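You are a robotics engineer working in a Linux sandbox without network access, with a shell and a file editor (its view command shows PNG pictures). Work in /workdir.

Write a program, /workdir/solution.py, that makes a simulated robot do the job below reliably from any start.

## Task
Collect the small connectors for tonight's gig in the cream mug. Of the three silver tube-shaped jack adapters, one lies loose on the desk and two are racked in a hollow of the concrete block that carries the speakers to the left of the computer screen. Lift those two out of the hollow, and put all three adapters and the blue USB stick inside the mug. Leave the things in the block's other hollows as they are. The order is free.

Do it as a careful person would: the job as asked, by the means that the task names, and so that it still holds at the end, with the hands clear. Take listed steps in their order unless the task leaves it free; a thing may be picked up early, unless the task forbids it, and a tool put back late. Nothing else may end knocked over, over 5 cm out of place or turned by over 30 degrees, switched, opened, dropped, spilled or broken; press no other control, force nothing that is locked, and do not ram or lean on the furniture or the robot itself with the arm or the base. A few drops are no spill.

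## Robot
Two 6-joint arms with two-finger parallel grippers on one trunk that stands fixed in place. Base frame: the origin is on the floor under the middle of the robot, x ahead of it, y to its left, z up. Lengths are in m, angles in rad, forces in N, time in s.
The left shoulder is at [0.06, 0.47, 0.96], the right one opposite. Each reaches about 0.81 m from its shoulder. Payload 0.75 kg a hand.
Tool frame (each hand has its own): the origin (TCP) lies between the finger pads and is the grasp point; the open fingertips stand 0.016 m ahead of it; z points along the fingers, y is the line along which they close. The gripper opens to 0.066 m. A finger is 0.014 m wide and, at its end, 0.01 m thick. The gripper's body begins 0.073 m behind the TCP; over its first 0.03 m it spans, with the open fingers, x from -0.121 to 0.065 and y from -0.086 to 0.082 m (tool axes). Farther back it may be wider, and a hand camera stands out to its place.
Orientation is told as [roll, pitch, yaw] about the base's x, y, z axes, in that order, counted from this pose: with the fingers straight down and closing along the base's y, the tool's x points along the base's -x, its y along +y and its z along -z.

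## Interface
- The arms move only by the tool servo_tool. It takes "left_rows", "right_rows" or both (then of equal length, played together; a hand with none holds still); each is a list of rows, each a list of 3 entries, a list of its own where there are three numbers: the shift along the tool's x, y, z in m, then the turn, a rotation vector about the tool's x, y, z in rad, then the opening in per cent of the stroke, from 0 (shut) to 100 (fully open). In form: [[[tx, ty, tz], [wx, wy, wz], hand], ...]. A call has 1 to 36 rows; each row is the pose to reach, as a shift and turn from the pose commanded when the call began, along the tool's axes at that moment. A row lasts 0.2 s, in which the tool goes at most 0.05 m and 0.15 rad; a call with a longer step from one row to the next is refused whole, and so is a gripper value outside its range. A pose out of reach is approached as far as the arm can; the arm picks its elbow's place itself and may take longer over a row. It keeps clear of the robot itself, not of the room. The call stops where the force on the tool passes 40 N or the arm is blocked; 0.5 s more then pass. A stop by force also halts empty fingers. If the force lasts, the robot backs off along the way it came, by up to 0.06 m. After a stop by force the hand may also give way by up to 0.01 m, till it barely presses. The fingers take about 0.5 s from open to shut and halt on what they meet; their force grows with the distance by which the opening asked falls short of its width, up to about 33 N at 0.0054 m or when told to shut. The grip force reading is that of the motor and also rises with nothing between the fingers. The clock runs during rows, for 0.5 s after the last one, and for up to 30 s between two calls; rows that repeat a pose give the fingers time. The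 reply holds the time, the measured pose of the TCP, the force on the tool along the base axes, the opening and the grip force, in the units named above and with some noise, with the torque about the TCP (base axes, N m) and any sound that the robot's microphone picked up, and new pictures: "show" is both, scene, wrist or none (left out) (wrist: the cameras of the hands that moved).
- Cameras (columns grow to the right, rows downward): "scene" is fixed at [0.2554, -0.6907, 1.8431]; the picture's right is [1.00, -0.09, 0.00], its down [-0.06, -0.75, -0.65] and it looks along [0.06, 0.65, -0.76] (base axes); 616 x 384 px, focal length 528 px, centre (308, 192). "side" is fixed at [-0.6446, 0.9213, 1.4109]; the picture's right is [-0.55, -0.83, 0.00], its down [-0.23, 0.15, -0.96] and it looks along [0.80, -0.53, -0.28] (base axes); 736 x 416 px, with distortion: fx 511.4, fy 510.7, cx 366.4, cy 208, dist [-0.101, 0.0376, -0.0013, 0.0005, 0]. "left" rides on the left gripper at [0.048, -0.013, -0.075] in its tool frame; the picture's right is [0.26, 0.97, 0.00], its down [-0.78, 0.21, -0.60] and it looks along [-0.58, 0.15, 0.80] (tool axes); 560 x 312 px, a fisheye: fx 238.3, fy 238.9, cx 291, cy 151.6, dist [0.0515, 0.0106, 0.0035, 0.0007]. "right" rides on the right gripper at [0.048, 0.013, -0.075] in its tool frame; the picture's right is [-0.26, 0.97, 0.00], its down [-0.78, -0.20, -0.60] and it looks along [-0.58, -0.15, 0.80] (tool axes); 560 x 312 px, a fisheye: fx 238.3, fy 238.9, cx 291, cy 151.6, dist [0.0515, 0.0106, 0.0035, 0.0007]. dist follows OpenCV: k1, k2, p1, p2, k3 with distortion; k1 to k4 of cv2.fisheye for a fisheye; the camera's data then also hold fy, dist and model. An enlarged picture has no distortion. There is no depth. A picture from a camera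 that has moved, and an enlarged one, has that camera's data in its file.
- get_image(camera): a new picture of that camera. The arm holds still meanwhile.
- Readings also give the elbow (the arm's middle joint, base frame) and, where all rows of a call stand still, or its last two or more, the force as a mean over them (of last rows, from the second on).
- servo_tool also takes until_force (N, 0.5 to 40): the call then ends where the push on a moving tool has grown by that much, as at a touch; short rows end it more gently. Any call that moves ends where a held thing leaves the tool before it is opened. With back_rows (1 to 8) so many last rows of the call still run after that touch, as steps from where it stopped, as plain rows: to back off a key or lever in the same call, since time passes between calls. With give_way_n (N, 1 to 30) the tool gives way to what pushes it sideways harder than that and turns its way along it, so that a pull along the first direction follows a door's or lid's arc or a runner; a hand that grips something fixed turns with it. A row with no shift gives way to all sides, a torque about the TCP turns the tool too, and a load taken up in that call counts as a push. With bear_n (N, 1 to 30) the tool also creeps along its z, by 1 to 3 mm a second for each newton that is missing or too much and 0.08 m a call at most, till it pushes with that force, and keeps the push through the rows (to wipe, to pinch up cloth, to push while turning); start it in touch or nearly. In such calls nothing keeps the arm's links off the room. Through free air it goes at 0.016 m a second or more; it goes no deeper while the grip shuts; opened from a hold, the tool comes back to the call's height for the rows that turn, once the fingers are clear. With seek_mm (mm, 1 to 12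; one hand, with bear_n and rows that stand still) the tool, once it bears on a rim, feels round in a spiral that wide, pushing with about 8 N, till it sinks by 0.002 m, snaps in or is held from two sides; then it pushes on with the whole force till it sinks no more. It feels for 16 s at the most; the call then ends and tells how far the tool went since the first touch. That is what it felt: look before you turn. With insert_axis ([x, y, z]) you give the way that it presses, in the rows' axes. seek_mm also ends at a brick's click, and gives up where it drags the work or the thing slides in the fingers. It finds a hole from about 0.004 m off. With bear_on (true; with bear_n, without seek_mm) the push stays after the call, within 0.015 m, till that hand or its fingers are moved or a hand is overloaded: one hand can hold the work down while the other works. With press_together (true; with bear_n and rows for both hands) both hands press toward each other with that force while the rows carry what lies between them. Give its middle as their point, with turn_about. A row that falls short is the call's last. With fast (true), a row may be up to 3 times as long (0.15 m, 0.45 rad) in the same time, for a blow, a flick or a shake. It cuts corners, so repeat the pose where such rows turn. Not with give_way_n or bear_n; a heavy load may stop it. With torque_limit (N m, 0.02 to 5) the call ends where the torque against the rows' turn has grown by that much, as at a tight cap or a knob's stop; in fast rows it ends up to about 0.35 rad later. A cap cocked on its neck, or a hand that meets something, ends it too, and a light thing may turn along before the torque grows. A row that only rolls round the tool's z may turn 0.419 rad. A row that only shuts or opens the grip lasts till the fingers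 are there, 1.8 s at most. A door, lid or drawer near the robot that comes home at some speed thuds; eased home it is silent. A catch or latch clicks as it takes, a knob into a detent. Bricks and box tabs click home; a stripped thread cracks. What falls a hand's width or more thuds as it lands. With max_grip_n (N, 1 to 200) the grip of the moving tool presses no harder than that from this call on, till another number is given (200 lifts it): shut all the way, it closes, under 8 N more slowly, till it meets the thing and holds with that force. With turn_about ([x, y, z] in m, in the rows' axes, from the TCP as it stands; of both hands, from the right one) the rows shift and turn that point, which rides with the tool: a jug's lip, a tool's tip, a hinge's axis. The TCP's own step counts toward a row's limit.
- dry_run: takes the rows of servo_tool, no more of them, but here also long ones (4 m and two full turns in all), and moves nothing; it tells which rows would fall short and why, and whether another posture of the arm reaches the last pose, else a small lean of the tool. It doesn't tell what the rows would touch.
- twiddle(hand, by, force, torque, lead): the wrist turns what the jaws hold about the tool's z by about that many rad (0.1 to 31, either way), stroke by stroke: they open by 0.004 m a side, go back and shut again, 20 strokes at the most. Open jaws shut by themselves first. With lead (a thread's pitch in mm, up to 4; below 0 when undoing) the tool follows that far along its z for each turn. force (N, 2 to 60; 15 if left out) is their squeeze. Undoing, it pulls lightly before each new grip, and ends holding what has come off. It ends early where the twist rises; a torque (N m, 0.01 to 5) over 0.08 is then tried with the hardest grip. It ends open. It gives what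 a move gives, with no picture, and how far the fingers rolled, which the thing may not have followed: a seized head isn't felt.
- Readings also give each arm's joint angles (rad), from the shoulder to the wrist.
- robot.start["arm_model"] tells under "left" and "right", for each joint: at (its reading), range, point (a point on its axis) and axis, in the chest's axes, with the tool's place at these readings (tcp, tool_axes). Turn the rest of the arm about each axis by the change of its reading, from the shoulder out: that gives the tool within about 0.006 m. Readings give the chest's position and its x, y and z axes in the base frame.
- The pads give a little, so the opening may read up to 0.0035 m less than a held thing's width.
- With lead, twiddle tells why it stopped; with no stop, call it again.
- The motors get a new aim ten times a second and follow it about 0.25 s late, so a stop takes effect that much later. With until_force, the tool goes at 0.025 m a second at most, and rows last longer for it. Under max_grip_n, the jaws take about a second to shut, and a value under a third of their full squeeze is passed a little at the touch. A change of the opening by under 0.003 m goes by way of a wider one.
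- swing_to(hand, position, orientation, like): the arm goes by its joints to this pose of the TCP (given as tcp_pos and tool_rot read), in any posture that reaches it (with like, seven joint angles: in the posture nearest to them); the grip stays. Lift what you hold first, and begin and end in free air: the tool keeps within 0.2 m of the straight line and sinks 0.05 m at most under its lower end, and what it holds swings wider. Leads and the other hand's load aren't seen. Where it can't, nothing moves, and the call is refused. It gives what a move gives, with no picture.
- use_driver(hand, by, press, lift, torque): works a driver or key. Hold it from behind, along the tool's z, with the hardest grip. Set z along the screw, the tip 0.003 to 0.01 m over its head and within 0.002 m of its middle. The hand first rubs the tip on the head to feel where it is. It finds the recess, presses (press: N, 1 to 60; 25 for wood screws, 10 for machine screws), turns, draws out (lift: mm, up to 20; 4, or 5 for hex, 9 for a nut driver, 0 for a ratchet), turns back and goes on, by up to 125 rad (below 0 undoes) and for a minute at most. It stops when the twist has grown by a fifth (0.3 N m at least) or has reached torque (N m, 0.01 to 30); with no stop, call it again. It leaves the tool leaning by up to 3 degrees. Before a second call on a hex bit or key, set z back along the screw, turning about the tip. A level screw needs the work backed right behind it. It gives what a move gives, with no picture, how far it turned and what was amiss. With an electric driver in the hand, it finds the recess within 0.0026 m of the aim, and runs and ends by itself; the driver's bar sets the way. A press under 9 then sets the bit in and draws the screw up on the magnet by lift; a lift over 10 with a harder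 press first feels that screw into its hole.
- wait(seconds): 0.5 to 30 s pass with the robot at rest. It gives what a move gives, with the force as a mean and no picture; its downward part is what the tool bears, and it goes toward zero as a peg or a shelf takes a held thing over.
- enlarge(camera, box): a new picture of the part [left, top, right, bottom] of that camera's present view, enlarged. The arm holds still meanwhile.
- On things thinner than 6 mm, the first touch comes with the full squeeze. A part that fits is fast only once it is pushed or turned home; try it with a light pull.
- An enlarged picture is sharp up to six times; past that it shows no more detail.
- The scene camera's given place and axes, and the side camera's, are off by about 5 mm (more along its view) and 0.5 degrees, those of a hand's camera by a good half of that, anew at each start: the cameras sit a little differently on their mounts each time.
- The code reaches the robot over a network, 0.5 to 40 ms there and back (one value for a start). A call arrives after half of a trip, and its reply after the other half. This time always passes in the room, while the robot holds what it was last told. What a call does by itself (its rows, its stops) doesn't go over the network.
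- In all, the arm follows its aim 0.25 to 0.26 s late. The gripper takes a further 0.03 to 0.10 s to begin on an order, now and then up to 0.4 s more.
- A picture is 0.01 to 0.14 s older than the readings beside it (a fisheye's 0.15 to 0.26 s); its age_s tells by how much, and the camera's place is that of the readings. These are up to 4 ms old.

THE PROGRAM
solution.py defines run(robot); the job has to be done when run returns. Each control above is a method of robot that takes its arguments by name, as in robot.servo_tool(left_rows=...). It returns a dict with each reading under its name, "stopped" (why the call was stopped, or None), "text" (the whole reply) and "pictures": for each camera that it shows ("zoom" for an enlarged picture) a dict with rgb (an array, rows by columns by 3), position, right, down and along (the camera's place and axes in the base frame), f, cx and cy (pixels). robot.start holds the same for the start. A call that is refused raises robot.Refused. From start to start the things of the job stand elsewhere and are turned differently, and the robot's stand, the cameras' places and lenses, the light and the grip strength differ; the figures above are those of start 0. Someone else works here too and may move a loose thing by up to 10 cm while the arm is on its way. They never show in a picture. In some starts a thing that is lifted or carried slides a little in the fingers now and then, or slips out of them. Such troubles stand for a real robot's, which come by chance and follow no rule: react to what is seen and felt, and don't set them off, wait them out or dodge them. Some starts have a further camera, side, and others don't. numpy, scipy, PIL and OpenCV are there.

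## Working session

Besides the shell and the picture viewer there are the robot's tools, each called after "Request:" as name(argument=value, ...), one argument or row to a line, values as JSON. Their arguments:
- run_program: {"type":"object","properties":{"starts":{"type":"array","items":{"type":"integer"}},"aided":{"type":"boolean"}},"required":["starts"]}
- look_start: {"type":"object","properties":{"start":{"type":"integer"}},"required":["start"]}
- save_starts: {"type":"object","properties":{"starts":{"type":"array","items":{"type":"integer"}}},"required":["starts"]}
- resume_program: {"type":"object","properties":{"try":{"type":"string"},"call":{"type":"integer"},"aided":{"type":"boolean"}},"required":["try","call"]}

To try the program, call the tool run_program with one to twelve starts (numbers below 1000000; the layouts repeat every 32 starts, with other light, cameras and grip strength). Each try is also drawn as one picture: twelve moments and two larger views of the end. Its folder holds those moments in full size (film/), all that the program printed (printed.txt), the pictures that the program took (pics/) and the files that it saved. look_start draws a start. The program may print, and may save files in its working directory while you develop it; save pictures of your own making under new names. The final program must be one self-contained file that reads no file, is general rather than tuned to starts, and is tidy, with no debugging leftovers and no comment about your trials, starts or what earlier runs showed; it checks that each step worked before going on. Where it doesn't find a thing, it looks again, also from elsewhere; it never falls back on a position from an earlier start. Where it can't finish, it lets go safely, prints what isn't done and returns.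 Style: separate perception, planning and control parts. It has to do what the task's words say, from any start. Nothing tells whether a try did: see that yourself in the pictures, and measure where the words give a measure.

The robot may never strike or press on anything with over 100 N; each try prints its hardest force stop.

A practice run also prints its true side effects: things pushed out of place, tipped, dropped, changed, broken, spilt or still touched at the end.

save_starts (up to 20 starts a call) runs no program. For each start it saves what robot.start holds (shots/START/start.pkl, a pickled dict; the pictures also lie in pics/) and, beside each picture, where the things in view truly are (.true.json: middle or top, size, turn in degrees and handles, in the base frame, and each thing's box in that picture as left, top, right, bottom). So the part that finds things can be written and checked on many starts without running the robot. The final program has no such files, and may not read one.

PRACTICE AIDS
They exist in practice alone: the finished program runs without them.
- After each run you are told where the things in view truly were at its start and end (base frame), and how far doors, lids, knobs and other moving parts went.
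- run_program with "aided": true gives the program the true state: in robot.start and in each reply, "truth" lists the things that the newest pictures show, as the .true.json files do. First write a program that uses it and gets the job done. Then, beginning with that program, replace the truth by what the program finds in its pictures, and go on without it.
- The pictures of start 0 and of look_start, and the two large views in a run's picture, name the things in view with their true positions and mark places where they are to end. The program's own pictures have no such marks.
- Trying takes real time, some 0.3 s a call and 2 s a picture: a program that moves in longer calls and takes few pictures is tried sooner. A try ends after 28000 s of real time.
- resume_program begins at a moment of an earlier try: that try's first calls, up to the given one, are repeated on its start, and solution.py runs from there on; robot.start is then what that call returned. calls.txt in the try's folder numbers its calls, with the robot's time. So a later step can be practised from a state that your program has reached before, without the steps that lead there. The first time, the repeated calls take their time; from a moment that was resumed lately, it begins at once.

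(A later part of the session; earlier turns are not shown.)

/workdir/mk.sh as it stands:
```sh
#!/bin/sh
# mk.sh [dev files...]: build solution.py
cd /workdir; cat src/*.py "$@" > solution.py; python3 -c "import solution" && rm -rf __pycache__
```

```bash
cd /workdir && ./mk.sh && cp solution.py tmp/solution_c15.py && wc solution.py && grep -n "truth\|open(\|pickle\|trace" solution.py; python3 -m pyflakes solution.py 2>&1 | head
```

```text
  2164  12056 103094 solution.py
python3.13: No module named pyflakes
```

Request:
run_program(
  starts=[338,339,340,341,342,343,344,345,346,347,348,349],
)

```text
start 338: the program ran to its end; ended at 380 s after 205 calls; force stops 0; side effects: none; picture: runs/069_start338/film.png
truly, at the start (base frame, m): jack adapter middle [0.642, 0.333, 1.0], turned -58.0 degrees; mug middle [0.417, 0.019, 0.847], turned 95.0 degrees; jack adapter middle [0.664, 0.3, 1.0], turned -60.0 degrees; jack adapter middle [0.474, 0.18, 0.806], turned -90.0 degrees; usb stick middle [0.546, 0.12, 0.804], turned -90.0 degrees; ctrl key middle [0.44, -0.239, 0.807], slid to -0.0 (shut 0.0, open 0.002); fn key middle [0.439, -0.263, 0.807], slid to -0.0 (shut 0.0, open 0.002); shift key middle [0.458, -0.249, 0.809], slid to -0.0 (shut 0.0, open 0.002); caps key middle [0.476, -0.245, 0.81], slid to -0.0 (shut 0.0, open 0.002); alt key middle [0.439, -0.286, 0.807], slid to -0.0 (shut 0.0, open 0.002); z key middle [0.457, -0.279, 0.809], slid to -0.0 (shut 0.0, open 0.002); tab key middle [0.494, -0.243, 0.812], slid to -0.0 (shut 0.0, open 0.002); a key middle [0.475, -0.271, 0.81], slid to -0.0 (shut 0.0, open 0.002); x key middle [0.456, -0.298, 0.809], slid to -0.0 (shut 0.0, open 0.002); q key middle [0.494, -0.266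, 0.812], slid to -0.0 (shut 0.0, open 0.002); s key middle [0.475, -0.289, 0.81], slid to -0.0 (shut 0.0, open 0.002)
truly, at the end (base frame, m): mug middle [0.417, 0.019, 0.847], turned 95.0 degrees; jack adapter middle [0.43, 0.009, 0.813], turned -121.0 degrees; jack adapter middle [0.419, -0.016, 0.813], turned 99.0 degrees; usb stick middle [0.42, 0.005, 0.82], turned -88.0 degrees; recorder record button middle [0.572, 0.292, 0.875], slid to -0.0 (shut 0.0, open 0.002); recorder play button middle [0.568, 0.31, 0.875], slid to -0.0 (shut 0.0, open 0.002); recorder check button middle [0.564, 0.328, 0.875], slid to -0.0 (shut 0.0, open 0.002); recorder new button middle [0.56, 0.346, 0.875], slid to -0.0 (shut 0.0, open 0.002); recorder power button middle [0.556, 0.364, 0.875], slid to -0.0 (shut 0.0, open 0.002); portable recorder middle [0.588, 0.333, 0.848], turned -78.0 degrees; pocket tuner middle [0.711, 0.226, 1.013], turned -59.0 degrees; right key middle [0.432, -0.549, 0.807], slid to -0.0 (shut 0.0, open 0.002); pad 0 key middle [0.431, -0.581, 0.807], slid to -0.0 (shut 0.0, open 0.002); down key middle [0.432, -0.53, 0.807], slid to -0.0 (shut 0.0, open 0.002); left key middle [0.433, -0.511, 0.807], slid to -0.0 (shut 0.0, open 0.002); pad dot key middle [0.43, -0.609, 0.807], slid to -0.0 (shut 0.0, open 0.002)
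truly, parts that move: ctrl key slides from 0 (shut) to 2 (open) mm: -0 at the start, -0 to -0 on the way, -0 at the end; fn key slides from 0 (shut) to 2 (open) mm: -0 at the start, -0 to -0 on the way, -0 at the end; shift key slides from 0 (shut) to 2 (open) mm: -0 at the start, -0 to -0 on the way, -0 at the end; caps key slides from 0 (shut) to 2 (open) mm: -0 at the start, -0 to -0 on the way, -0 at the end; alt key slides from 0 (shut) to 2 (open) mm: -0 at the start, -0 to -0 on the way, -0 at the end; z key slides from 0 (shut) to 2 (open) mm: -0 at the start, -0 to -0 on the way, -0 at the end; tab key slides from 0 (shut) to 2 (open) mm: -0 at the start, -0 to -0 on the way, -0 at the end; a key slides from 0 (shut) to 2 (open) mm: -0 at the start, -0 to -0 on the way, -0 at the end
A jack adapter is in the mug.
A jack adapter is in the mug.
A jack adapter is in the mug.
A USB stick is in the mug.
All four connectors are in the mug.

start 339: the program ran to its end; ended at 438 s after 243 calls; force stops 0; side effects: none; picture: runs/069_start339/film.png
truly, at the start (base frame, m): jack adapter middle [0.642, 0.283, 1.0], turned -58.0 degrees; mug middle [0.399, -0.004, 0.847], turned -4.0 degrees; jack adapter middle [0.664, 0.25, 1.0], turned -60.0 degrees; jack adapter middle [0.474, 0.13, 0.806], turned -90.0 degrees; usb stick middle [0.546, 0.07, 0.804], turned -90.0 degrees; ctrl key middle [0.44, -0.289, 0.807], slid to -0.0 (shut 0.0, open 0.002); fn key middle [0.439, -0.313, 0.807], slid to -0.0 (shut 0.0, open 0.002); shift key middle [0.458, -0.299, 0.809], slid to -0.0 (shut 0.0, open 0.002); caps key middle [0.476, -0.295, 0.81], slid to -0.0 (shut 0.0, open 0.002); piano g 2 key middle [0.392, -0.142, 0.73], turned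 to -0.0 degrees (shut 0.0, open 3.0); piano f 2 key middle [0.391, -0.119, 0.73], turned to -0.0 degrees (shut 0.0, open 3.0); piano a 2 key middle [0.392, -0.167, 0.73], turned to -0.0 degrees (shut 0.0, open 3.0); piano e 2 key middle [0.392, -0.096, 0.73], turned to -0.0 degrees (shut 0.0, open 3.0); alt key middle [0.439, -0.336, 0.807], slid to -0.0 (shut 0.0, open 0.002); piano b 2 key middle [0.391, -0.19, 0.73], turned to -0.0 degrees (shut 0.0, open 3.0); piano d 2 key middle [0.393, -0.072, 0.731], turned to -0.0 degrees (shut 0.0, open 3.0)
truly, at the end (base frame, m): jack adapter middle [0.391, 0.007, 0.812], turned -118.0 degrees; mug middle [0.399, -0.004, 0.847], turned -4.0 degrees; jack adapter middle [0.364, 0.007, 0.83], turned 117.0 degrees; jack adapter middle [0.381, 0.003, 0.819], turned 109.0 degrees; usb stick middle [0.39, -0.002, 0.826], turned -104.0 degrees; recorder power button middle [0.556, 0.314, 0.875], slid to -0.0 (shut 0.0, open 0.002); recorder new button middle [0.56, 0.296, 0.875], slid to -0.0 (shut 0.0, open 0.002); recorder check button middle [0.564, 0.278, 0.875], slid to -0.0 (shut 0.0, open 0.002); recorder play button middle [0.568, 0.26, 0.875], slid to -0.0 (shut 0.0, open 0.002); recorder record button middle [0.572, 0.242, 0.875], slid to -0.0 (shut 0.0, open 0.002); portable recorder middle [0.588, 0.283, 0.848], turned -78.0 degrees; pocket tuner middle [0.711, 0.176, 1.013], turned -59.0 degrees; left key middle [0.433, -0.561, 0.807], slid to -0.0 (shut 0.0, open 0.002); ctrl key middle [0.434, -0.529, 0.807], slid to -0.0 (shut 0.0, open 0.002); down key middle [0.432, -0.58, 0.807], slid to -0.0 (shut 0.0, open 0.002); right key middle [0.432, -0.599, 0.807], slid to -0.0 (shut 0.0, open 0.002)
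truly, parts that move: ctrl key slides from 0 (shut) to 2 (open) mm: -0 at the start, -0 to -0 on the way, -0 at the end; fn key slides from 0 (shut) to 2 (open) mm: -0 at the start, -0 to -0 on the way, -0 at the end; shift key slides from 0 (shut) to 2 (open) mm: -0 at the start, -0 to -0 on the way, -0 at the end; caps key slides from 0 (shut) to 2 (open) mm: -0 at the start, -0 to -0 on the way, -0 at the end; piano g 2 key turns from 0 (shut) to 3 (open) degrees: -0 at the start, -0 to -0 on the way, -0 at the end; piano f 2 key turns from 0 (shut) to 3 (open) degrees: -0 at the start, -0 to -0 on the way, -0 at the end; piano a 2 key turns from 0 (shut) to 3 (open) degrees: -0 at the start, -0 to -0 on the way, -0 at the end; piano e 2 key turns from 0 (shut) to 3 (open) degrees: -0 at the start, -0 to -0 on the way, -0 at the end
A jack adapter is in the mug.
A jack adapter is in the mug.
Setback: the jack adapter is not where it was
A jack adapter is in the mug.
A USB stick is in the mug.
All four connectors are in the mug.

start 340: the program ran to its end; ended at 428 s after 231 calls; force stops 0; side effects: none; picture: runs/069_start340/film.png
truly, at the start (base frame, m): jack adapter middle [0.742, 0.383, 1.0], turned -58.0 degrees; mug middle [0.556, 0.077, 0.847], turned 113.0 degrees; jack adapter middle [0.764, 0.35, 1.0], turned -60.0 degrees; jack adapter middle [0.574, 0.23, 0.806], turned -90.0 degrees; usb stick middle [0.646, 0.17, 0.804], turned -90.0 degrees; down key middle [0.532, -0.48, 0.807], slid to -0.0 (shut 0.0, open 0.002); left key middle [0.533, -0.461, 0.807], slid to -0.0 (shut 0.0, open 0.002); right key middle [0.532, -0.499, 0.807], slid to -0.0 (shut 0.0, open 0.002); ctrl key middle [0.534, -0.429, 0.807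], slid to -0.0 (shut 0.0, open 0.002); pad 0 key middle [0.531, -0.531, 0.807], slid to -0.0 (shut 0.0, open 0.002); menu key middle [0.534, -0.399, 0.807], slid to -0.0 (shut 0.0, open 0.002); pad dot key middle [0.53, -0.559, 0.807], slid to -0.0 (shut 0.0, open 0.002); up key middle [0.55, -0.48, 0.809], slid to -0.0 (shut 0.0, open 0.002); alt key middle [0.535, -0.375, 0.807], slid to -0.0 (shut 0.0, open 0.002); shift key middle [0.552, -0.427, 0.809], slid to -0.0 (shut 0.0, open 0.002); pad 1 key middle [0.549, -0.522, 0.809], slid to -0.0 (shut 0.0, open 0.002)
truly, at the end (base frame, m): jack adapter middle [0.58, 0.07, 0.815], turned 26.0 degrees; mug middle [0.556, 0.077, 0.847], turned 113.0 degrees; jack adapter middle [0.561, 0.059, 0.812], turned -94.0 degrees; jack adapter middle [0.566, 0.07, 0.815], turned 60.0 degrees; usb stick middle [0.561, 0.064, 0.824], turned -122.0 degrees; recorder record button middle [0.672, 0.342, 0.875], slid to -0.0 (shut 0.0, open 0.002); recorder play button middle [0.668, 0.36, 0.875], slid to -0.0 (shut 0.0, open 0.002); recorder check button middle [0.664, 0.378, 0.875], slid to -0.0 (shut 0.0, open 0.002); recorder new button middle [0.66, 0.396, 0.875], slid to -0.0 (shut 0.0, open 0.002); recorder power button middle [0.656, 0.414, 0.875], slid to -0.0 (shut 0.0, open 0.002); piano c 2 key middle [0.492, 0.052, 0.73], turned to -0.0 degrees (shut 0.0, open 3.0); piano d 2 key middle [0.493, 0.028, 0.731], turned to -0.0 degrees (shut 0.0, open 3.0); portable recorder middle [0.688, 0.383, 0.848], turned -78.0 degrees
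truly, parts that move: down key slides from 0 (shut) to 2 (open) mm: -0 at the start, -0 to -0 on the way, -0 at the end; left key slides from 0 (shut) to 2 (open) mm: -0 at the start, -0 to -0 on the way, -0 at the end; right key slides from 0 (shut) to 2 (open) mm: -0 at the start, -0 to -0 on the way, -0 at the end; ctrl key slides from 0 (shut) to 2 (open) mm: -0 at the start, -0 to -0 on the way, -0 at the end; pad 0 key slides from 0 (shut) to 2 (open) mm: -0 at the start, -0 to -0 on the way, -0 at the end; menu key slides from 0 (shut) to 2 (open) mm: -0 at the start, -0 to -0 on the way, -0 at the end; pad dot key slides from 0 (shut) to 2 (open) mm: -0 at the start, -0 to -0 on the way, -0 at the end; up key slides from 0 (shut) to 2 (open) mm: -0 at the start, -0 to -0 on the way, -0 at the end
A jack adapter is in the mug.
A jack adapter is in the mug.
A jack adapter is in the mug.
A USB stick is in the mug.
All four connectors are in the mug.

start 341: the program ran to its end; ended at 401 s after 210 calls; force stops 0; side effects: none; picture: runs/069_start341/film.png
truly, at the start (base frame, m): jack adapter middle [0.592, 0.283, 1.0], turned -58.0 degrees; mug middle [0.403, -0.078, 0.847], turned 169.0 degrees; jack adapter middle [0.614, 0.25, 1.0], turned -60.0 degrees; jack adapter middle [0.424, 0.13, 0.806], turned -90.0 degrees; usb stick middle [0.496, 0.07, 0.804], turned -90.0 degrees; ctrl key middle [0.39, -0.289, 0.807], slid to -0.0 (shut 0.0, open 0.002); shift key middle [0.408, -0.299, 0.809], slid to -0.0 (shut 0.0, open 0.002); fn key middle [0.389, -0.313, 0.807], slid to -0.0 (shut 0.0, open 0.002); caps key middle [0.426, -0.295, 0.81], slid to -0.0 (shut 0.0, open 0.002); floor lamp switch middle [0.535, 0.93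, 0.991], turned to 24.0 degrees (shut 0.0, open 24.0); tab key middle [0.444, -0.293, 0.812], slid to -0.0 (shut 0.0, open 0.002); alt key middle [0.389, -0.336, 0.807], slid to -0.0 (shut 0.0, open 0.002); z key middle [0.407, -0.329, 0.809], slid to -0.0 (shut 0.0, open 0.002); a key middle [0.425, -0.321, 0.81], slid to -0.0 (shut 0.0, open 0.002); tick key middle [0.462, -0.289, 0.814], slid to -0.0 (shut 0.0, open 0.002); interface mute button middle [0.524, -0.165, 0.836], slid to -0.0 (shut 0.0, open 0.002)
truly, at the end (base frame, m): jack adapter middle [0.442, -0.085, 0.831], turned -119.0 degrees; mug middle [0.403, -0.078, 0.847], turned 169.0 degrees; jack adapter middle [0.42, -0.083, 0.812], turned -129.0 degrees; jack adapter middle [0.424, -0.089, 0.817], turned -14.0 degrees; usb stick middle [0.41, -0.081, 0.823], turned -15.0 degrees; recorder new button middle [0.51, 0.296, 0.875], slid to -0.0 (shut 0.0, open 0.002); recorder check button middle [0.514, 0.278, 0.875], slid to -0.0 (shut 0.0, open 0.002); recorder power button middle [0.506, 0.314, 0.875], slid to -0.0 (shut 0.0, open 0.002); recorder play button middle [0.518, 0.26, 0.875], slid to -0.0 (shut 0.0, open 0.002); recorder record button middle [0.522, 0.242, 0.875], slid to -0.0 (shut 0.0, open 0.002); portable recorder middle [0.538, 0.283, 0.848], turned -78.0 degrees; pocket tuner middle [0.661, 0.176, 1.013], turned -59.0 degrees; left key middle [0.383, -0.561, 0.807], slid to -0.0 (shut 0.0, open 0.002); ctrl key middle [0.383, -0.529, 0.807], slid to -0.0 (shut 0.0, open 0.002); down key middle [0.382, -0.58, 0.807], slid to -0.0 (shut 0.0, open 0.002); right key middle [0.382, -0.599, 0.807], slid to -0.0 (shut 0.0, open 0.002)
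truly, parts that move: ctrl key slides from 0 (shut) to 2 (open) mm: -0 at the start, -0 to -0 on the way, -0 at the end; shift key slides from 0 (shut) to 2 (open) mm: -0 at the start, -0 to -0 on the way, -0 at the end; fn key slides from 0 (shut) to 2 (open) mm: -0 at the start, -0 to -0 on the way, -0 at the end; caps key slides from 0 (shut) to 2 (open) mm: -0 at the start, -0 to -0 on the way, -0 at the end; floor lamp switch turns from 0 (shut) to 24 (open) degrees: 24 at the start, 24 to 24 on the way, 24 at the end; tab key slides from 0 (shut) to 2 (open) mm: -0 at the start, -0 to -0 on the way, -0 at the end; alt key slides from 0 (shut) to 2 (open) mm: -0 at the start, -0 to -0 on the way, -0 at the end; z key slides from 0 (shut) to 2 (open) mm: -0 at the start, -0 to -0 on the way, -0 at the end
A jack adapter is in the mug.
A jack adapter is in the mug.
Setback: the jack adapter is not where it was
A jack adapter is in the mug.
A USB stick is in the mug.
All four connectors are in the mug.

start 342: the program ran to its end; ended at 380 s after 205 calls; force stops 0; side effects: none; picture: runs/069_start342/film.png
truly, at the start (base frame, m): jack adapter middle [0.692, 0.333, 1.0], turned -58.0 degrees; mug middle [0.471, 0.03, 0.847], turned 159.0 degrees; jack adapter middle [0.714, 0.3, 1.0], turned -60.0 degrees; jack adapter middle [0.524, 0.18, 0.806], turned -90.0 degrees; usb stick middle [0.596, 0.12, 0.804], turned -90.0 degrees; ctrl key middle [0.49, -0.239, 0.807], slid to -0.0 (shut 0.0, open 0.002); fn key middle [0.489, -0.263, 0.807], slid to -0.0 (shut 0.0, open 0.002); shift key middle [0.508, -0.249, 0.809], slid to -0.0 (shut 0.0, open 0.002); piano a 2 key middle [0.442, -0.117, 0.73], turned to -0.0 degrees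 (shut 0.0, open 3.0); piano g 2 key middle [0.442, -0.092, 0.73], turned to -0.0 degrees (shut 0.0, open 3.0); piano b 2 key middle [0.441, -0.14, 0.73], turned to -0.0 degrees (shut 0.0, open 3.0); alt key middle [0.489, -0.286, 0.807], slid to -0.0 (shut 0.0, open 0.002); piano f 2 key middle [0.441, -0.069, 0.73], turned to -0.0 degrees (shut 0.0, open 3.0); piano c 3 key middle [0.442, -0.163, 0.73], turned to -0.0 degrees (shut 0.0, open 3.0); piano e 2 key middle [0.442, -0.046, 0.73], turned to -0.0 degrees (shut 0.0, open 3.0); caps key middle [0.526, -0.245, 0.81], slid to -0.0 (shut 0.0, open 0.002)
truly, at the end (base frame, m): jack adapter middle [0.488, 0.029, 0.815], turned -104.0 degrees; mug middle [0.471, 0.03, 0.847], turned 159.0 degrees; jack adapter middle [0.498, 0.015, 0.812], turned -77.0 degrees; usb stick middle [0.489, 0.039, 0.831], turned 88.0 degrees; recorder play button middle [0.618, 0.31, 0.875], slid to -0.0 (shut 0.0, open 0.002); recorder record button middle [0.622, 0.292, 0.875], slid to -0.0 (shut 0.0, open 0.002); recorder check button middle [0.614, 0.328, 0.875], slid to -0.0 (shut 0.0, open 0.002); recorder new button middle [0.61, 0.346, 0.875], slid to -0.0 (shut 0.0, open 0.002); recorder power button middle [0.606, 0.364, 0.875], slid to -0.0 (shut 0.0, open 0.002); portable recorder middle [0.638, 0.333, 0.848], turned -78.0 degrees; pocket tuner middle [0.761, 0.226, 1.013], turned -59.0 degrees; piano c 2 key middle [0.442, 0.002, 0.73], turned to -0.0 degrees (shut 0.0, open 3.0); right key middle [0.482, -0.549, 0.807], slid to -0.0 (shut 0.0, open 0.002); pad 0 key middle [0.481, -0.581, 0.807], slid to -0.0 (shut 0.0, open 0.002); down key middle [0.482, -0.53, 0.807], slid to -0.0 (shut 0.0, open 0.002); left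 key middle [0.483, -0.511, 0.807], slid to -0.0 (shut 0.0, open 0.002)
truly, parts that move: ctrl key slides from 0 (shut) to 2 (open) mm: -0 at the start, -0 to -0 on the way, -0 at the end; fn key slides from 0 (shut) to 2 (open) mm: -0 at the start, -0 to -0 on the way, -0 at the end; shift key slides from 0 (shut) to 2 (open) mm: -0 at the start, -0 to -0 on the way, -0 at the end; piano a 2 key turns from 0 (shut) to 3 (open) degrees: -0 at the start, -0 to -0 on the way, -0 at the end; piano g 2 key turns from 0 (shut) to 3 (open) degrees: -0 at the start, -0 to -0 on the way, -0 at the end; piano b 2 key turns from 0 (shut) to 3 (open) degrees: -0 at the start, -0 to -0 on the way, -0 at the end; alt key slides from 0 (shut) to 2 (open) mm: -0 at the start, -0 to -0 on the way, -0 at the end; piano f 2 key turns from 0 (shut) to 3 (open) degrees: -0 at the start, -0 to -0 on the way, -0 at the end
A jack adapter is in the mug.
A jack adapter is in the mug.
A jack adapter is in the mug.
A USB stick is in the mug.
All four connectors are in the mug.

start 343: the program ran to its end; ended at 403 s after 219 calls; force stops 0; side effects: none; picture: runs/069_start343/film.png
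truly, at the start (base frame, m): jack adapter middle [0.642, 0.283, 1.0], turned -58.0 degrees; mug middle [0.446, -0.023, 0.847], turned 128.0 degrees; jack adapter middle [0.664, 0.25, 1.0], turned -60.0 degrees; jack adapter middle [0.474, 0.13, 0.806], turned -90.0 degrees; usb stick middle [0.546, 0.07, 0.804], turned -90.0 degrees; ctrl key middle [0.44, -0.289, 0.807], slid to -0.0 (shut 0.0, open 0.002); fn key middle [0.439, -0.313, 0.807], slid to -0.0 (shut 0.0, open 0.002); shift key middle [0.458, -0.299, 0.809], slid to -0.0 (shut 0.0, open 0.002); caps key middle [0.476, -0.295, 0.81], slid to -0.0 (shut 0.0, open 0.002); alt key middle [0.439, -0.336, 0.807], slid to -0.0 (shut 0.0, open 0.002); tab key middle [0.494, -0.293, 0.812], slid to -0.0 (shut 0.0, open 0.002); z key middle [0.457, -0.329, 0.809], slid to -0.0 (shut 0.0, open 0.002); a key middle [0.475, -0.321, 0.81], slid to -0.0 (shut 0.0, open 0.002); tick key middle [0.512, -0.289, 0.814], slid to -0.0 (shut 0.0, open 0.002); q key middle [0.493, -0.316, 0.812], slid to -0.0 (shut 0.0, open 0.002); interface mute button middle [0.574, -0.165, 0.836], slid to -0.0 (shut 0.0, open 0.002)
truly, at the end (base frame, m): jack adapter middle [0.466, -0.023, 0.813], turned -121.0 degrees; mug middle [0.446, -0.023, 0.847], turned 128.0 degrees; jack adapter middle [0.464, -0.037, 0.813], turned -119.0 degrees; jack adapter middle [0.451, -0.042, 0.812], turned 51.0 degrees; usb stick middle [0.445, -0.047, 0.82], turned -173.0 degrees; recorder new button middle [0.56, 0.296, 0.875], slid to -0.0 (shut 0.0, open 0.002); recorder power button middle [0.556, 0.314, 0.875], slid to -0.0 (shut 0.0, open 0.002); recorder check button middle [0.564, 0.278, 0.875], slid to -0.0 (shut 0.0, open 0.002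); recorder play button middle [0.568, 0.26, 0.875], slid to -0.0 (shut 0.0, open 0.002); recorder record button middle [0.572, 0.242, 0.875], slid to -0.0 (shut 0.0, open 0.002); portable recorder middle [0.588, 0.283, 0.848], turned -78.0 degrees; pocket tuner middle [0.711, 0.176, 1.013], turned -59.0 degrees; left key middle [0.433, -0.561, 0.807], slid to -0.0 (shut 0.0, open 0.002); down key middle [0.432, -0.58, 0.807], slid to -0.0 (shut 0.0, open 0.002); ctrl key middle [0.433, -0.529, 0.807], slid to -0.0 (shut 0.0, open 0.002); right key middle [0.432, -0.599, 0.807], slid to -0.0 (shut 0.0, open 0.002)
truly, parts that move: ctrl key slides from 0 (shut) to 2 (open) mm: -0 at the start, -0 to -0 on the way, -0 at the end; fn key slides from 0 (shut) to 2 (open) mm: -0 at the start, -0 to -0 on the way, -0 at the end; shift key slides from 0 (shut) to 2 (open) mm: -0 at the start, -0 to -0 on the way, -0 at the end; caps key slides from 0 (shut) to 2 (open) mm: -0 at the start, -0 to -0 on the way, -0 at the end; alt key slides from 0 (shut) to 2 (open) mm: -0 at the start, -0 to -0 on the way, -0 at the end; tab key slides from 0 (shut) to 2 (open) mm: -0 at the start, -0 to -0 on the way, -0 at the end; z key slides from 0 (shut) to 2 (open) mm: -0 at the start, -0 to -0 on the way, -0 at the end; a key slides from 0 (shut) to 2 (open) mm: -0 at the start, -0 to -0 on the way, -0 at the end
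A jack adapter is in the mug.
A jack adapter is in the mug.
A jack adapter is in the mug.
A USB stick is in the mug.
All four connectors are in the mug.

start 344: the program ran to its end; ended at 443 s after 236 calls; force stops 0; side effects: none; picture: runs/069_start344/film.png
truly, at the start (base frame, m): jack adapter middle [0.592, 0.233, 1.0], turned -58.0 degrees; mug middle [0.375, -0.115, 0.847], turned -18.0 degrees; jack adapter middle [0.614, 0.2, 1.0], turned -60.0 degrees; jack adapter middle [0.424, 0.08, 0.806], turned -90.0 degrees; usb stick middle [0.496, 0.02, 0.804], turned -90.0 degrees; floor lamp switch middle [0.535, 0.88, 0.991], turned to 24.0 degrees (shut 0.0, open 24.0); ctrl key middle [0.39, -0.339, 0.807], slid to -0.0 (shut 0.0, open 0.002); shift key middle [0.408, -0.349, 0.809], slid to -0.0 (shut 0.0, open 0.002); fn key middle [0.389, -0.363, 0.807], slid to -0.0 (shut 0.0, open 0.002); caps key middle [0.426, -0.345, 0.81], slid to -0.0 (shut 0.0, open 0.002); tab key middle [0.444, -0.343, 0.812], slid to -0.0 (shut 0.0, open 0.002); alt key middle [0.389, -0.386, 0.807], slid to -0.0 (shut 0.0, open 0.002); z key middle [0.407, -0.379, 0.809], slid to -0.0 (shut 0.0, open 0.002); a key middle [0.425, -0.371, 0.81], slid to -0.0 (shut 0.0, open 0.002); tick key middle [0.462, -0.339, 0.814], slid to -0.0 (shut 0.0, open 0.002); q key middle [0.444, -0.366, 0.812], slid to -0.0 (shut 0.0, open 0.002)
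truly, at the end (base frame, m): mug middle [0.375, -0.115, 0.847], turned -18.0 degrees; jack adapter middle [0.363, -0.107, 0.812], turned -159.0 degrees; jack adapter middle [0.377, -0.112, 0.815], turned -90.0 degrees; usb stick middle [0.36, -0.121, 0.837], turned -19.0 degrees; recorder power button middle [0.506, 0.264, 0.875], slid to -0.0 (shut 0.0, open 0.002); recorder new button middle [0.51, 0.246, 0.875], slid to -0.0 (shut 0.0, open 0.002); recorder check button middle [0.514, 0.228, 0.875], slid to -0.0 (shut 0.0, open 0.002); recorder play button middle [0.518, 0.21, 0.875], slid to -0.0 (shut 0.0, open 0.002); recorder record button middle [0.522, 0.192, 0.875], slid to -0.0 (shut 0.0, open 0.002); portable recorder middle [0.538, 0.233, 0.848], turned -78.0 degrees; pocket tuner middle [0.661, 0.126, 1.013], turned -59.0 degrees; menu key middle [0.384, -0.549, 0.807], slid to -0.0 (shut 0.0, open 0.002); ctrl key middle [0.384, -0.579, 0.807], slid to -0.0 (shut 0.0, open 0.002); alt key middle [0.385, -0.525, 0.807], slid to -0.0 (shut 0.0, open 0.002); left key middle [0.383, -0.611, 0.807], slid to -0.0 (shut 0.0, open 0.002); down key middle [0.382, -0.63, 0.807], slid to -0.0 (shut 0.0, open 0.002)
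truly, parts that move: floor lamp switch turns from 0 (shut) to 24 (open) degrees: 24 at the start, 24 to 24 on the way, 24 at the end; ctrl key slides from 0 (shut) to 2 (open) mm: -0 at the start, -0 to -0 on the way, -0 at the end; shift key slides from 0 (shut) to 2 (open) mm: -0 at the start, -0 to -0 on the way, -0 at the end; fn key slides from 0 (shut) to 2 (open) mm: -0 at the start, -0 to -0 on the way, -0 at the end; caps key slides from 0 (shut) to 2 (open) mm: -0 at the start, -0 to -0 on the way, -0 at the end; tab key slides from 0 (shut) to 2 (open) mm: -0 at the start, -0 to -0 on the way, -0 at the end; alt key slides from 0 (shut) to 2 (open) mm: -0 at the start, -0 to -0 on the way, -0 at the end; z key slides from 0 (shut) to 2 (open) mm: -0 at the start, -0 to -0 on the way, -0 at the end
A jack adapter is in the mug.
A jack adapter is in the mug.
A jack adapter is in the mug.
A USB stick is in the mug.
All four connectors are in the mug.

start 345: the program ran to its end; ended at 441 s after 231 calls; force stops 0; side effects: none; picture: runs/069_start345/film.png
truly, at the start (base frame, m): jack adapter middle [0.692, 0.283, 1.0], turned -58.0 degrees; mug middle [0.48, -0.059, 0.847], turned 102.0 degrees; jack adapter middle [0.714, 0.25, 1.0], turned -60.0 degrees; jack adapter middle [0.524, 0.13, 0.806], turned -90.0 degrees; usb stick middle [0.596, 0.07, 0.804], turned -90.0 degrees; ctrl key middle [0.49, -0.289, 0.807], slid to -0.0 (shut 0.0, open 0.002); fn key middle [0.489, -0.313, 0.807], slid to -0.0 (shut 0.0, open 0.002); shift key middle [0.508, -0.299, 0.809], slid to -0.0 (shut 0.0, open 0.002); alt key middle [0.489, -0.336, 0.807], slid to -0.0 (shut 0.0, open 0.002); caps key middle [0.526, -0.295, 0.81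], slid to -0.0 (shut 0.0, open 0.002); z key middle [0.507, -0.329, 0.809], slid to -0.0 (shut 0.0, open 0.002); piano a 2 key middle [0.442, -0.167, 0.73], turned to -0.0 degrees (shut 0.0, open 3.0); piano b 2 key middle [0.441, -0.19, 0.73], turned to -0.0 degrees (shut 0.0, open 3.0); a key middle [0.525, -0.321, 0.81], slid to -0.0 (shut 0.0, open 0.002); tab key middle [0.544, -0.293, 0.812], slid to -0.0 (shut 0.0, open 0.002); piano g 2 key middle [0.442, -0.142, 0.73], turned to -0.0 degrees (shut 0.0, open 3.0)
truly, at the end (base frame, m): jack adapter middle [0.477, -0.08, 0.813], turned 71.0 degrees; mug middle [0.48, -0.06, 0.847], turned 102.0 degrees; jack adapter middle [0.482, -0.068, 0.813], turned -127.0 degrees; jack adapter middle [0.474, -0.082, 0.82], turned -145.0 degrees; usb stick middle [0.475, -0.058, 0.844], turned 19.0 degrees; recorder new button middle [0.61, 0.296, 0.875], slid to -0.0 (shut 0.0, open 0.002); recorder power button middle [0.606, 0.314, 0.875], slid to -0.0 (shut 0.0, open 0.002); recorder check button middle [0.614, 0.278, 0.875], slid to -0.0 (shut 0.0, open 0.002); recorder play button middle [0.618, 0.26, 0.875], slid to -0.0 (shut 0.0, open 0.002); recorder record button middle [0.622, 0.242, 0.875], slid to -0.0 (shut 0.0, open 0.002); portable recorder middle [0.638, 0.283, 0.848], turned -78.0 degrees; left key middle [0.483, -0.561, 0.807], slid to -0.0 (shut 0.0, open 0.002); ctrl key middle [0.484, -0.529, 0.807], slid to -0.0 (shut 0.0, open 0.002); pocket tuner middle [0.761, 0.176, 1.013], turned -59.0 degrees; menu key middle [0.484, -0.499, 0.807], slid to -0.0 (shut 0.0, open 0.002)
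truly, parts that move: ctrl key slides from 0 (shut) to 2 (open) mm: -0 at the start, -0 to -0 on the way, -0 at the end; fn key slides from 0 (shut) to 2 (open) mm: -0 at the start, -0 to -0 on the way, -0 at the end; shift key slides from 0 (shut) to 2 (open) mm: -0 at the start, -0 to -0 on the way, -0 at the end; alt key slides from 0 (shut) to 2 (open) mm: -0 at the start, -0 to -0 on the way, -0 at the end; caps key slides from 0 (shut) to 2 (open) mm: -0 at the start, -0 to -0 on the way, -0 at the end; z key slides from 0 (shut) to 2 (open) mm: -0 at the start, -0 to -0 on the way, -0 at the end; piano a 2 key turns from 0 (shut) to 3 (open) degrees: -0 at the start, -0 to -0 on the way, -0 at the end; piano b 2 key turns from 0 (shut) to 3 (open) degrees: -0 at the start, -0 to -0 on the way, -0 at the end
A jack adapter is in the mug.
A jack adapter is in the mug.
A jack adapter is in the mug.
Setback: the USB stick is not where it was
A USB stick is in the mug.
All four connectors are in the mug.

start 346: the program ran to its end; ended at 375 s after 196 calls; force stops 0; side effects: none; picture: runs/069_start346/film.png
truly, at the start (base frame, m): jack adapter middle [0.592, 0.283, 1.0], turned -58.0 degrees; mug middle [0.38, -0.001, 0.847], turned -156.0 degrees; jack adapter middle [0.614, 0.25, 1.0], turned -60.0 degrees; jack adapter middle [0.424, 0.13, 0.806], turned -90.0 degrees; usb stick middle [0.496, 0.07, 0.804], turned -90.0 degrees; floor lamp switch middle [0.535, 0.93, 0.991], turned to 24.0 degrees (shut 0.0, open 24.0); interface link button middle [0.525, -0.129, 0.836], slid to -0.0 (shut 0.0, open 0.002); piano e 2 key middle [0.342, -0.096, 0.73], turned to -0.0 degrees (shut 0.0, open 3.0); piano d 2 key middle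 [0.343, -0.072, 0.731], turned to -0.0 degrees (shut 0.0, open 3.0); piano f 2 key middle [0.341, -0.119, 0.73], turned to -0.0 degrees (shut 0.0, open 3.0); piano c 2 key middle [0.342, -0.048, 0.73], turned to -0.0 degrees (shut 0.0, open 3.0); ctrl key middle [0.39, -0.289, 0.807], slid to -0.0 (shut 0.0, open 0.002); interface mute button middle [0.524, -0.165, 0.836], slid to -0.0 (shut 0.0, open 0.002); piano g 2 key middle [0.342, -0.143, 0.73], turned to -0.0 degrees (shut 0.0, open 3.0); piano a 2 key middle [0.342, -0.167, 0.73], turned to -0.0 degrees (shut 0.0, open 3.0); shift key middle [0.408, -0.299, 0.809], slid to -0.0 (shut 0.0, open 0.002)
truly, at the end (base frame, m): jack adapter middle [0.398, 0.021, 0.812], turned -82.0 degrees; mug middle [0.38, -0.001, 0.847], turned -156.0 degrees; jack adapter middle [0.402, -0.009, 0.813], turned 116.0 degrees; jack adapter middle [0.393, 0.003, 0.812], turned -70.0 degrees; usb stick middle [0.409, 0.013, 0.823], turned -4.0 degrees; recorder new button middle [0.51, 0.296, 0.875], slid to -0.0 (shut 0.0, open 0.002); recorder check button middle [0.514, 0.278, 0.875], slid to -0.0 (shut 0.0, open 0.002); recorder power button middle [0.506, 0.314, 0.875], slid to -0.0 (shut 0.0, open 0.002); recorder play button middle [0.518, 0.26, 0.875], slid to -0.0 (shut 0.0, open 0.002); recorder record button middle [0.522, 0.242, 0.875], slid to -0.0 (shut 0.0, open 0.002); portable recorder middle [0.538, 0.283, 0.848], turned -78.0 degrees; pocket tuner middle [0.661, 0.176, 1.013], turned -59.0 degrees; left key middle [0.383, -0.561, 0.807], slid to -0.0 (shut 0.0, open 0.002); down key middle [0.382, -0.58, 0.807], slid to -0.0 (shut 0.0, open 0.002); ctrl key middle [0.383, -0.529, 0.807], slid to -0.0 (shut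 0.0, open 0.002); right key middle [0.382, -0.599, 0.807], slid to -0.0 (shut 0.0, open 0.002)
truly, parts that move: floor lamp switch turns from 0 (shut) to 24 (open) degrees: 24 at the start, 24 to 24 on the way, 24 at the end; interface link button slides from 0 (shut) to 2 (open) mm: -0 at the start, -0 to -0 on the way, -0 at the end; piano e 2 key turns from 0 (shut) to 3 (open) degrees: -0 at the start, -0 to -0 on the way, -0 at the end; piano d 2 key turns from 0 (shut) to 3 (open) degrees: -0 at the start, -0 to -0 on the way, -0 at the end; piano f 2 key turns from 0 (shut) to 3 (open) degrees: -0 at the start, -0 to -0 on the way, -0 at the end; piano c 2 key turns from 0 (shut) to 3 (open) degrees: -0 at the start, -0 to -0 on the way, -0 at the end; ctrl key slides from 0 (shut) to 2 (open) mm: -0 at the start, -0 to -0 on the way, -0 at the end; interface mute button slides from 0 (shut) to 2 (open) mm: -0 at the start, -0 to -0 on the way, -0 at the end
A jack adapter is in the mug.
A jack adapter is in the mug.
A jack adapter is in the mug.
A USB stick is in the mug.
All four connectors are in the mug.

start 347: the program ran to its end; ended at 394 s after 205 calls; force stops 0; side effects: none; picture: runs/069_start347/film.png
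truly, at the start (base frame, m): jack adapter middle [0.642, 0.333, 1.0], turned -58.0 degrees; mug middle [0.447, 0.015, 0.847], turned 107.0 degrees; jack adapter middle [0.664, 0.3, 1.0], turned -60.0 degrees; jack adapter middle [0.474, 0.18, 0.806], turned -90.0 degrees; usb stick middle [0.546, 0.12, 0.804], turned -90.0 degrees; ctrl key middle [0.44, -0.239, 0.807], slid to -0.0 (shut 0.0, open 0.002); fn key middle [0.439, -0.263, 0.807], slid to -0.0 (shut 0.0, open 0.002); shift key middle [0.458, -0.249, 0.809], slid to -0.0 (shut 0.0, open 0.002); caps key middle [0.476, -0.245, 0.81], slid to -0.0 (shut 0.0, open 0.002); piano g 2 key middle [0.392, -0.093, 0.73], turned to -0.0 degrees (shut 0.0, open 3.0); piano a 2 key middle [0.392, -0.117, 0.73], turned to -0.0 degrees (shut 0.0, open 3.0); piano f 2 key middle [0.391, -0.069, 0.73], turned to -0.0 degrees (shut 0.0, open 3.0); alt key middle [0.439, -0.286, 0.807], slid to -0.0 (shut 0.0, open 0.002); piano b 2 key middle [0.391, -0.141, 0.73], turned to -0.0 degrees (shut 0.0, open 3.0); piano e 2 key middle [0.392, -0.047, 0.73], turned to -0.0 degrees (shut 0.0, open 3.0); z key middle [0.457, -0.279, 0.809], slid to -0.0 (shut 0.0, open 0.002)
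truly, at the end (base frame, m): jack adapter middle [0.455, -0.018, 0.812], turned 82.0 degrees; mug middle [0.447, 0.015, 0.847], turned 107.0 degrees; jack adapter middle [0.453, 0.016, 0.812], turned -78.0 degrees; jack adapter middle [0.471, -0.024, 0.837], turned 148.0 degrees; usb stick middle [0.46, -0.003, 0.823], turned 175.0 degrees; recorder record button middle [0.572, 0.292, 0.875], slid to -0.0 (shut 0.0, open 0.002); recorder play button middle [0.568, 0.31, 0.875], slid to -0.0 (shut 0.0, open 0.002); recorder check button middle [0.564, 0.328, 0.875], slid to -0.0 (shut 0.0, open 0.002); recorder new button middle [0.56, 0.346, 0.875], slid to -0.0 (shut 0.0, open 0.002); recorder power button middle [0.556, 0.364, 0.875], slid to -0.0 (shut 0.0, open 0.002); portable recorder middle [0.588, 0.333, 0.848], turned -78.0 degrees; pocket tuner middle [0.711, 0.226, 1.013], turned -59.0 degrees; right key middle [0.432, -0.549, 0.807], slid to -0.0 (shut 0.0, open 0.002); pad 0 key middle [0.431, -0.581, 0.807], slid to -0.0 (shut 0.0, open 0.002); down key middle [0.432, -0.53, 0.807], slid to -0.0 (shut 0.0, open 0.002); left key middle [0.433, -0.511, 0.807], slid to -0.0 (shut 0.0, open 0.002)
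truly, parts that move: ctrl key slides from 0 (shut) to 2 (open) mm: -0 at the start, -0 to -0 on the way, -0 at the end; fn key slides from 0 (shut) to 2 (open) mm: -0 at the start, -0 to -0 on the way, -0 at the end; shift key slides from 0 (shut) to 2 (open) mm: -0 at the start, -0 to -0 on the way, -0 at the end; caps key slides from 0 (shut) to 2 (open) mm: -0 at the start, -0 to -0 on the way, -0 at the end; piano g 2 key turns from 0 (shut) to 3 (open) degrees: -0 at the start, -0 to -0 on the way, -0 at the end; piano a 2 key turns from 0 (shut) to 3 (open) degrees: -0 at the start, -0 to -0 on the way, -0 at the end; piano f 2 key turns from 0 (shut) to 3 (open) degrees: -0 at the start, -0 to -0 on the way, -0 at the end; alt key slides from 0 (shut) to 2 (open) mm: -0 at the start, -0 to -0 on the way, -0 at the end
A jack adapter is in the mug.
A jack adapter is in the mug.
A jack adapter is in the mug.
A USB stick is in the mug.
All four connectors are in the mug.

start 348: the program ran to its end; ended at 727 s after 405 calls; force stops 0; side effects: none; picture: runs/069_start348/film.png
truly, at the start (base frame, m): jack adapter middle [0.642, 0.283, 1.0], turned -58.0 degrees; mug middle [0.456, -0.056, 0.847], turned 30.0 degrees; jack adapter middle [0.664, 0.25, 1.0], turned -60.0 degrees; jack adapter middle [0.474, 0.13, 0.806], turned -90.0 degrees; usb stick middle [0.546, 0.07, 0.804], turned -90.0 degrees; ctrl key middle [0.44, -0.289, 0.807], slid to -0.0 (shut 0.0, open 0.002); fn key middle [0.439, -0.313, 0.807], slid to -0.0 (shut 0.0, open 0.002); shift key middle [0.458, -0.299, 0.809], slid to -0.0 (shut 0.0, open 0.002); caps key middle [0.476, -0.295, 0.81], slid to -0.0 (shut 0.0, open 0.002); piano f 2 key middle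 [0.391, -0.119, 0.73], turned to -0.0 degrees (shut 0.0, open 3.0); piano g 2 key middle [0.392, -0.142, 0.73], turned to -0.0 degrees (shut 0.0, open 3.0); piano a 2 key middle [0.392, -0.167, 0.73], turned to -0.0 degrees (shut 0.0, open 3.0); piano e 2 key middle [0.392, -0.096, 0.73], turned to -0.0 degrees (shut 0.0, open 3.0); alt key middle [0.439, -0.336, 0.807], slid to -0.0 (shut 0.0, open 0.002); piano b 2 key middle [0.391, -0.19, 0.73], turned to -0.0 degrees (shut 0.0, open 3.0); piano d 2 key middle [0.393, -0.072, 0.731], turned to -0.0 degrees (shut 0.0, open 3.0)
truly, at the end (base frame, m): jack adapter middle [0.435, -0.063, 0.812], turned -115.0 degrees; mug middle [0.456, -0.056, 0.847], turned 30.0 degrees; jack adapter middle [0.458, -0.055, 0.816], turned -78.0 degrees; usb stick middle [0.453, -0.058, 0.849], turned 14.0 degrees; recorder new button middle [0.56, 0.296, 0.875], slid to -0.0 (shut 0.0, open 0.002); recorder check button middle [0.564, 0.278, 0.875], slid to -0.0 (shut 0.0, open 0.002); recorder power button middle [0.556, 0.314, 0.875], slid to -0.0 (shut 0.0, open 0.002); recorder play button middle [0.568, 0.26, 0.875], slid to -0.0 (shut 0.0, open 0.002); recorder record button middle [0.572, 0.242, 0.875], slid to -0.0 (shut 0.0, open 0.002); portable recorder middle [0.588, 0.283, 0.848], turned -78.0 degrees; pocket tuner middle [0.711, 0.176, 1.013], turned -59.0 degrees; left key middle [0.433, -0.561, 0.807], slid to -0.0 (shut 0.0, open 0.002); down key middle [0.432, -0.58, 0.807], slid to -0.0 (shut 0.0, open 0.002); ctrl key middle [0.434, -0.529, 0.807], slid to -0.0 (shut 0.0, open 0.002); right key middle [0.432, -0.599, 0.807], slid to -0.0 (shut 0.0, open 0.002); menu key middle [0.434, -0.499, 0.807], slid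 to -0.0 (shut 0.0, open 0.002)
truly, parts that move: ctrl key slides from 0 (shut) to 2 (open) mm: -0 at the start, -0 to -0 on the way, -0 at the end; fn key slides from 0 (shut) to 2 (open) mm: -0 at the start, -0 to -0 on the way, -0 at the end; shift key slides from 0 (shut) to 2 (open) mm: -0 at the start, -0 to -0 on the way, -0 at the end; caps key slides from 0 (shut) to 2 (open) mm: -0 at the start, -0 to -0 on the way, -0 at the end; piano f 2 key turns from 0 (shut) to 3 (open) degrees: -0 at the start, -0 to -0 on the way, -0 at the end; piano g 2 key turns from 0 (shut) to 3 (open) degrees: -0 at the start, -0 to -0 on the way, -0 at the end; piano a 2 key turns from 0 (shut) to 3 (open) degrees: -0 at the start, -0 to -0 on the way, -0 at the end; piano e 2 key turns from 0 (shut) to 3 (open) degrees: -0 at the start, -0 to -0 on the way, -0 at the end
Setback: the fingers did not get the jack adapter
A jack adapter is in the mug.
A jack adapter is in the mug.
A jack adapter is in the mug.
A USB stick is in the mug.
All four connectors are in the mug.

start 349: the program ran to its end; ended at 385 s after 202 calls; force stops 0; side effects: none; picture: runs/069_start349/film.png
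truly, at the start (base frame, m): jack adapter middle [0.642, 0.283, 1.0], turned -58.0 degrees; mug middle [0.419, 0.01, 0.847], turned 29.0 degrees; jack adapter middle [0.664, 0.25, 1.0], turned -60.0 degrees; jack adapter middle [0.474, 0.13, 0.806], turned -90.0 degrees; usb stick middle [0.546, 0.07, 0.804], turned -90.0 degrees; floor lamp switch middle [0.585, 0.93, 0.991], turned to 24.0 degrees (shut 0.0, open 24.0); ctrl key middle [0.44, -0.289, 0.807], slid to -0.0 (shut 0.0, open 0.002); piano f 2 key middle [0.391, -0.119, 0.73], turned to -0.0 degrees (shut 0.0, open 3.0); piano e 2 key middle [0.392, -0.097, 0.73], turned to -0.0 degrees (shut 0.0, open 3.0); piano d 2 key middle [0.393, -0.072, 0.731], turned to -0.0 degrees (shut 0.0, open 3.0); piano g 2 key middle [0.392, -0.143, 0.73], turned to -0.0 degrees (shut 0.0, open 3.0); piano c 2 key middle [0.392, -0.048, 0.73], turned to -0.0 degrees (shut 0.0, open 3.0); piano a 2 key middle [0.392, -0.167, 0.73], turned to -0.0 degrees (shut 0.0, open 3.0); shift key middle [0.458, -0.299, 0.809], slid to -0.0 (shut 0.0, open 0.002); piano b 2 key middle [0.391, -0.191, 0.73], turned to -0.0 degrees (shut 0.0, open 3.0); caps key middle [0.476, -0.295, 0.81], slid to -0.0 (shut 0.0, open 0.002)
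truly, at the end (base frame, m): jack adapter middle [0.411, 0.013, 0.813], turned -118.0 degrees; mug middle [0.419, 0.01, 0.847], turned 29.0 degrees; jack adapter middle [0.396, -0.014, 0.812], turned 49.0 degrees; jack adapter middle [0.41, -0.002, 0.82], turned 8.0 degrees; usb stick middle [0.395, 0.001, 0.822], turned -128.0 degrees; recorder new button middle [0.56, 0.296, 0.875], slid to -0.0 (shut 0.0, open 0.002); recorder power button middle [0.556, 0.314, 0.875], slid to -0.0 (shut 0.0, open 0.002); recorder check button middle [0.564, 0.278, 0.875], slid to -0.0 (shut 0.0, open 0.002); recorder play button middle [0.568, 0.26, 0.875], slid to -0.0 (shut 0.0, open 0.002); recorder record button middle [0.572, 0.242, 0.875], slid to -0.0 (shut 0.0, open 0.002); portable recorder middle [0.588, 0.283, 0.848], turned -78.0 degrees; pocket tuner middle [0.711, 0.176, 1.013], turned -59.0 degrees; left key middle [0.433, -0.561, 0.807], slid to -0.0 (shut 0.0, open 0.002); down key middle [0.432, -0.58, 0.807], slid to -0.0 (shut 0.0, open 0.002); ctrl key middle [0.433, -0.529, 0.807], slid to -0.0 (shut 0.0, open 0.002); right key middle [0.432, -0.599, 0.807], slid to -0.0 (shut 0.0, open 0.002)
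truly, parts that move: floor lamp switch turns from 0 (shut) to 24 (open) degrees: 24 at the start, 24 to 24 on the way, 24 at the end; ctrl key slides from 0 (shut) to 2 (open) mm: -0 at the start, -0 to -0 on the way, -0 at the end; piano f 2 key turns from 0 (shut) to 3 (open) degrees: -0 at the start, -0 to -0 on the way, -0 at the end; piano e 2 key turns from 0 (shut) to 3 (open) degrees: -0 at the start, -0 to -0 on the way, -0 at the end; piano d 2 key turns from 0 (shut) to 3 (open) degrees: -0 at the start, -0 to -0 on the way, -0 at the end; piano g 2 key turns from 0 (shut) to 3 (open) degrees: -0 at the start, -0 to -0 on the way, -0 at the end; piano c 2 key turns from 0 (shut) to 3 (open) degrees: -0 at the start, -0 to -0 on the way, -0 at the end; piano a 2 key turns from 0 (shut) to 3 (open) degrees: -0 at the start, -0 to -0 on the way, -0 at the end
A jack adapter is in the mug.
A jack adapter is in the mug.
A jack adapter is in the mug.
A USB stick is in the mug.
All four connectors are in the mug.
```

```bash
cd /workdir; ls runs/069_start338 runs/069_start338/film; ls runs/069_start338/pics | tail -8; tail -5 runs/069_start338/calls.txt | cut -c1-200
```

```text
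runs/069_start338:
calls.txt
film
film.png
pics
printed.txt
solution.py

runs/069_start338/film:
00_0s.png
01_28s.png
02_63s.png
03_87s.png
04_105s.png
05_127s.png
06_152s.png
07_181s.png
08_220s.png
09_273s.png
10_326s.png
11_380s.png
217_left.json
217_left.png
223_left.json
223_left.png
226_left.json
226_left.png
237_left.json
237_left.png
201 366.0 s servo_tool
202 367.5 s servo_tool
203 367.5 s get_image
204 378.8 s servo_tool
205 379.7 s servo_tool
```

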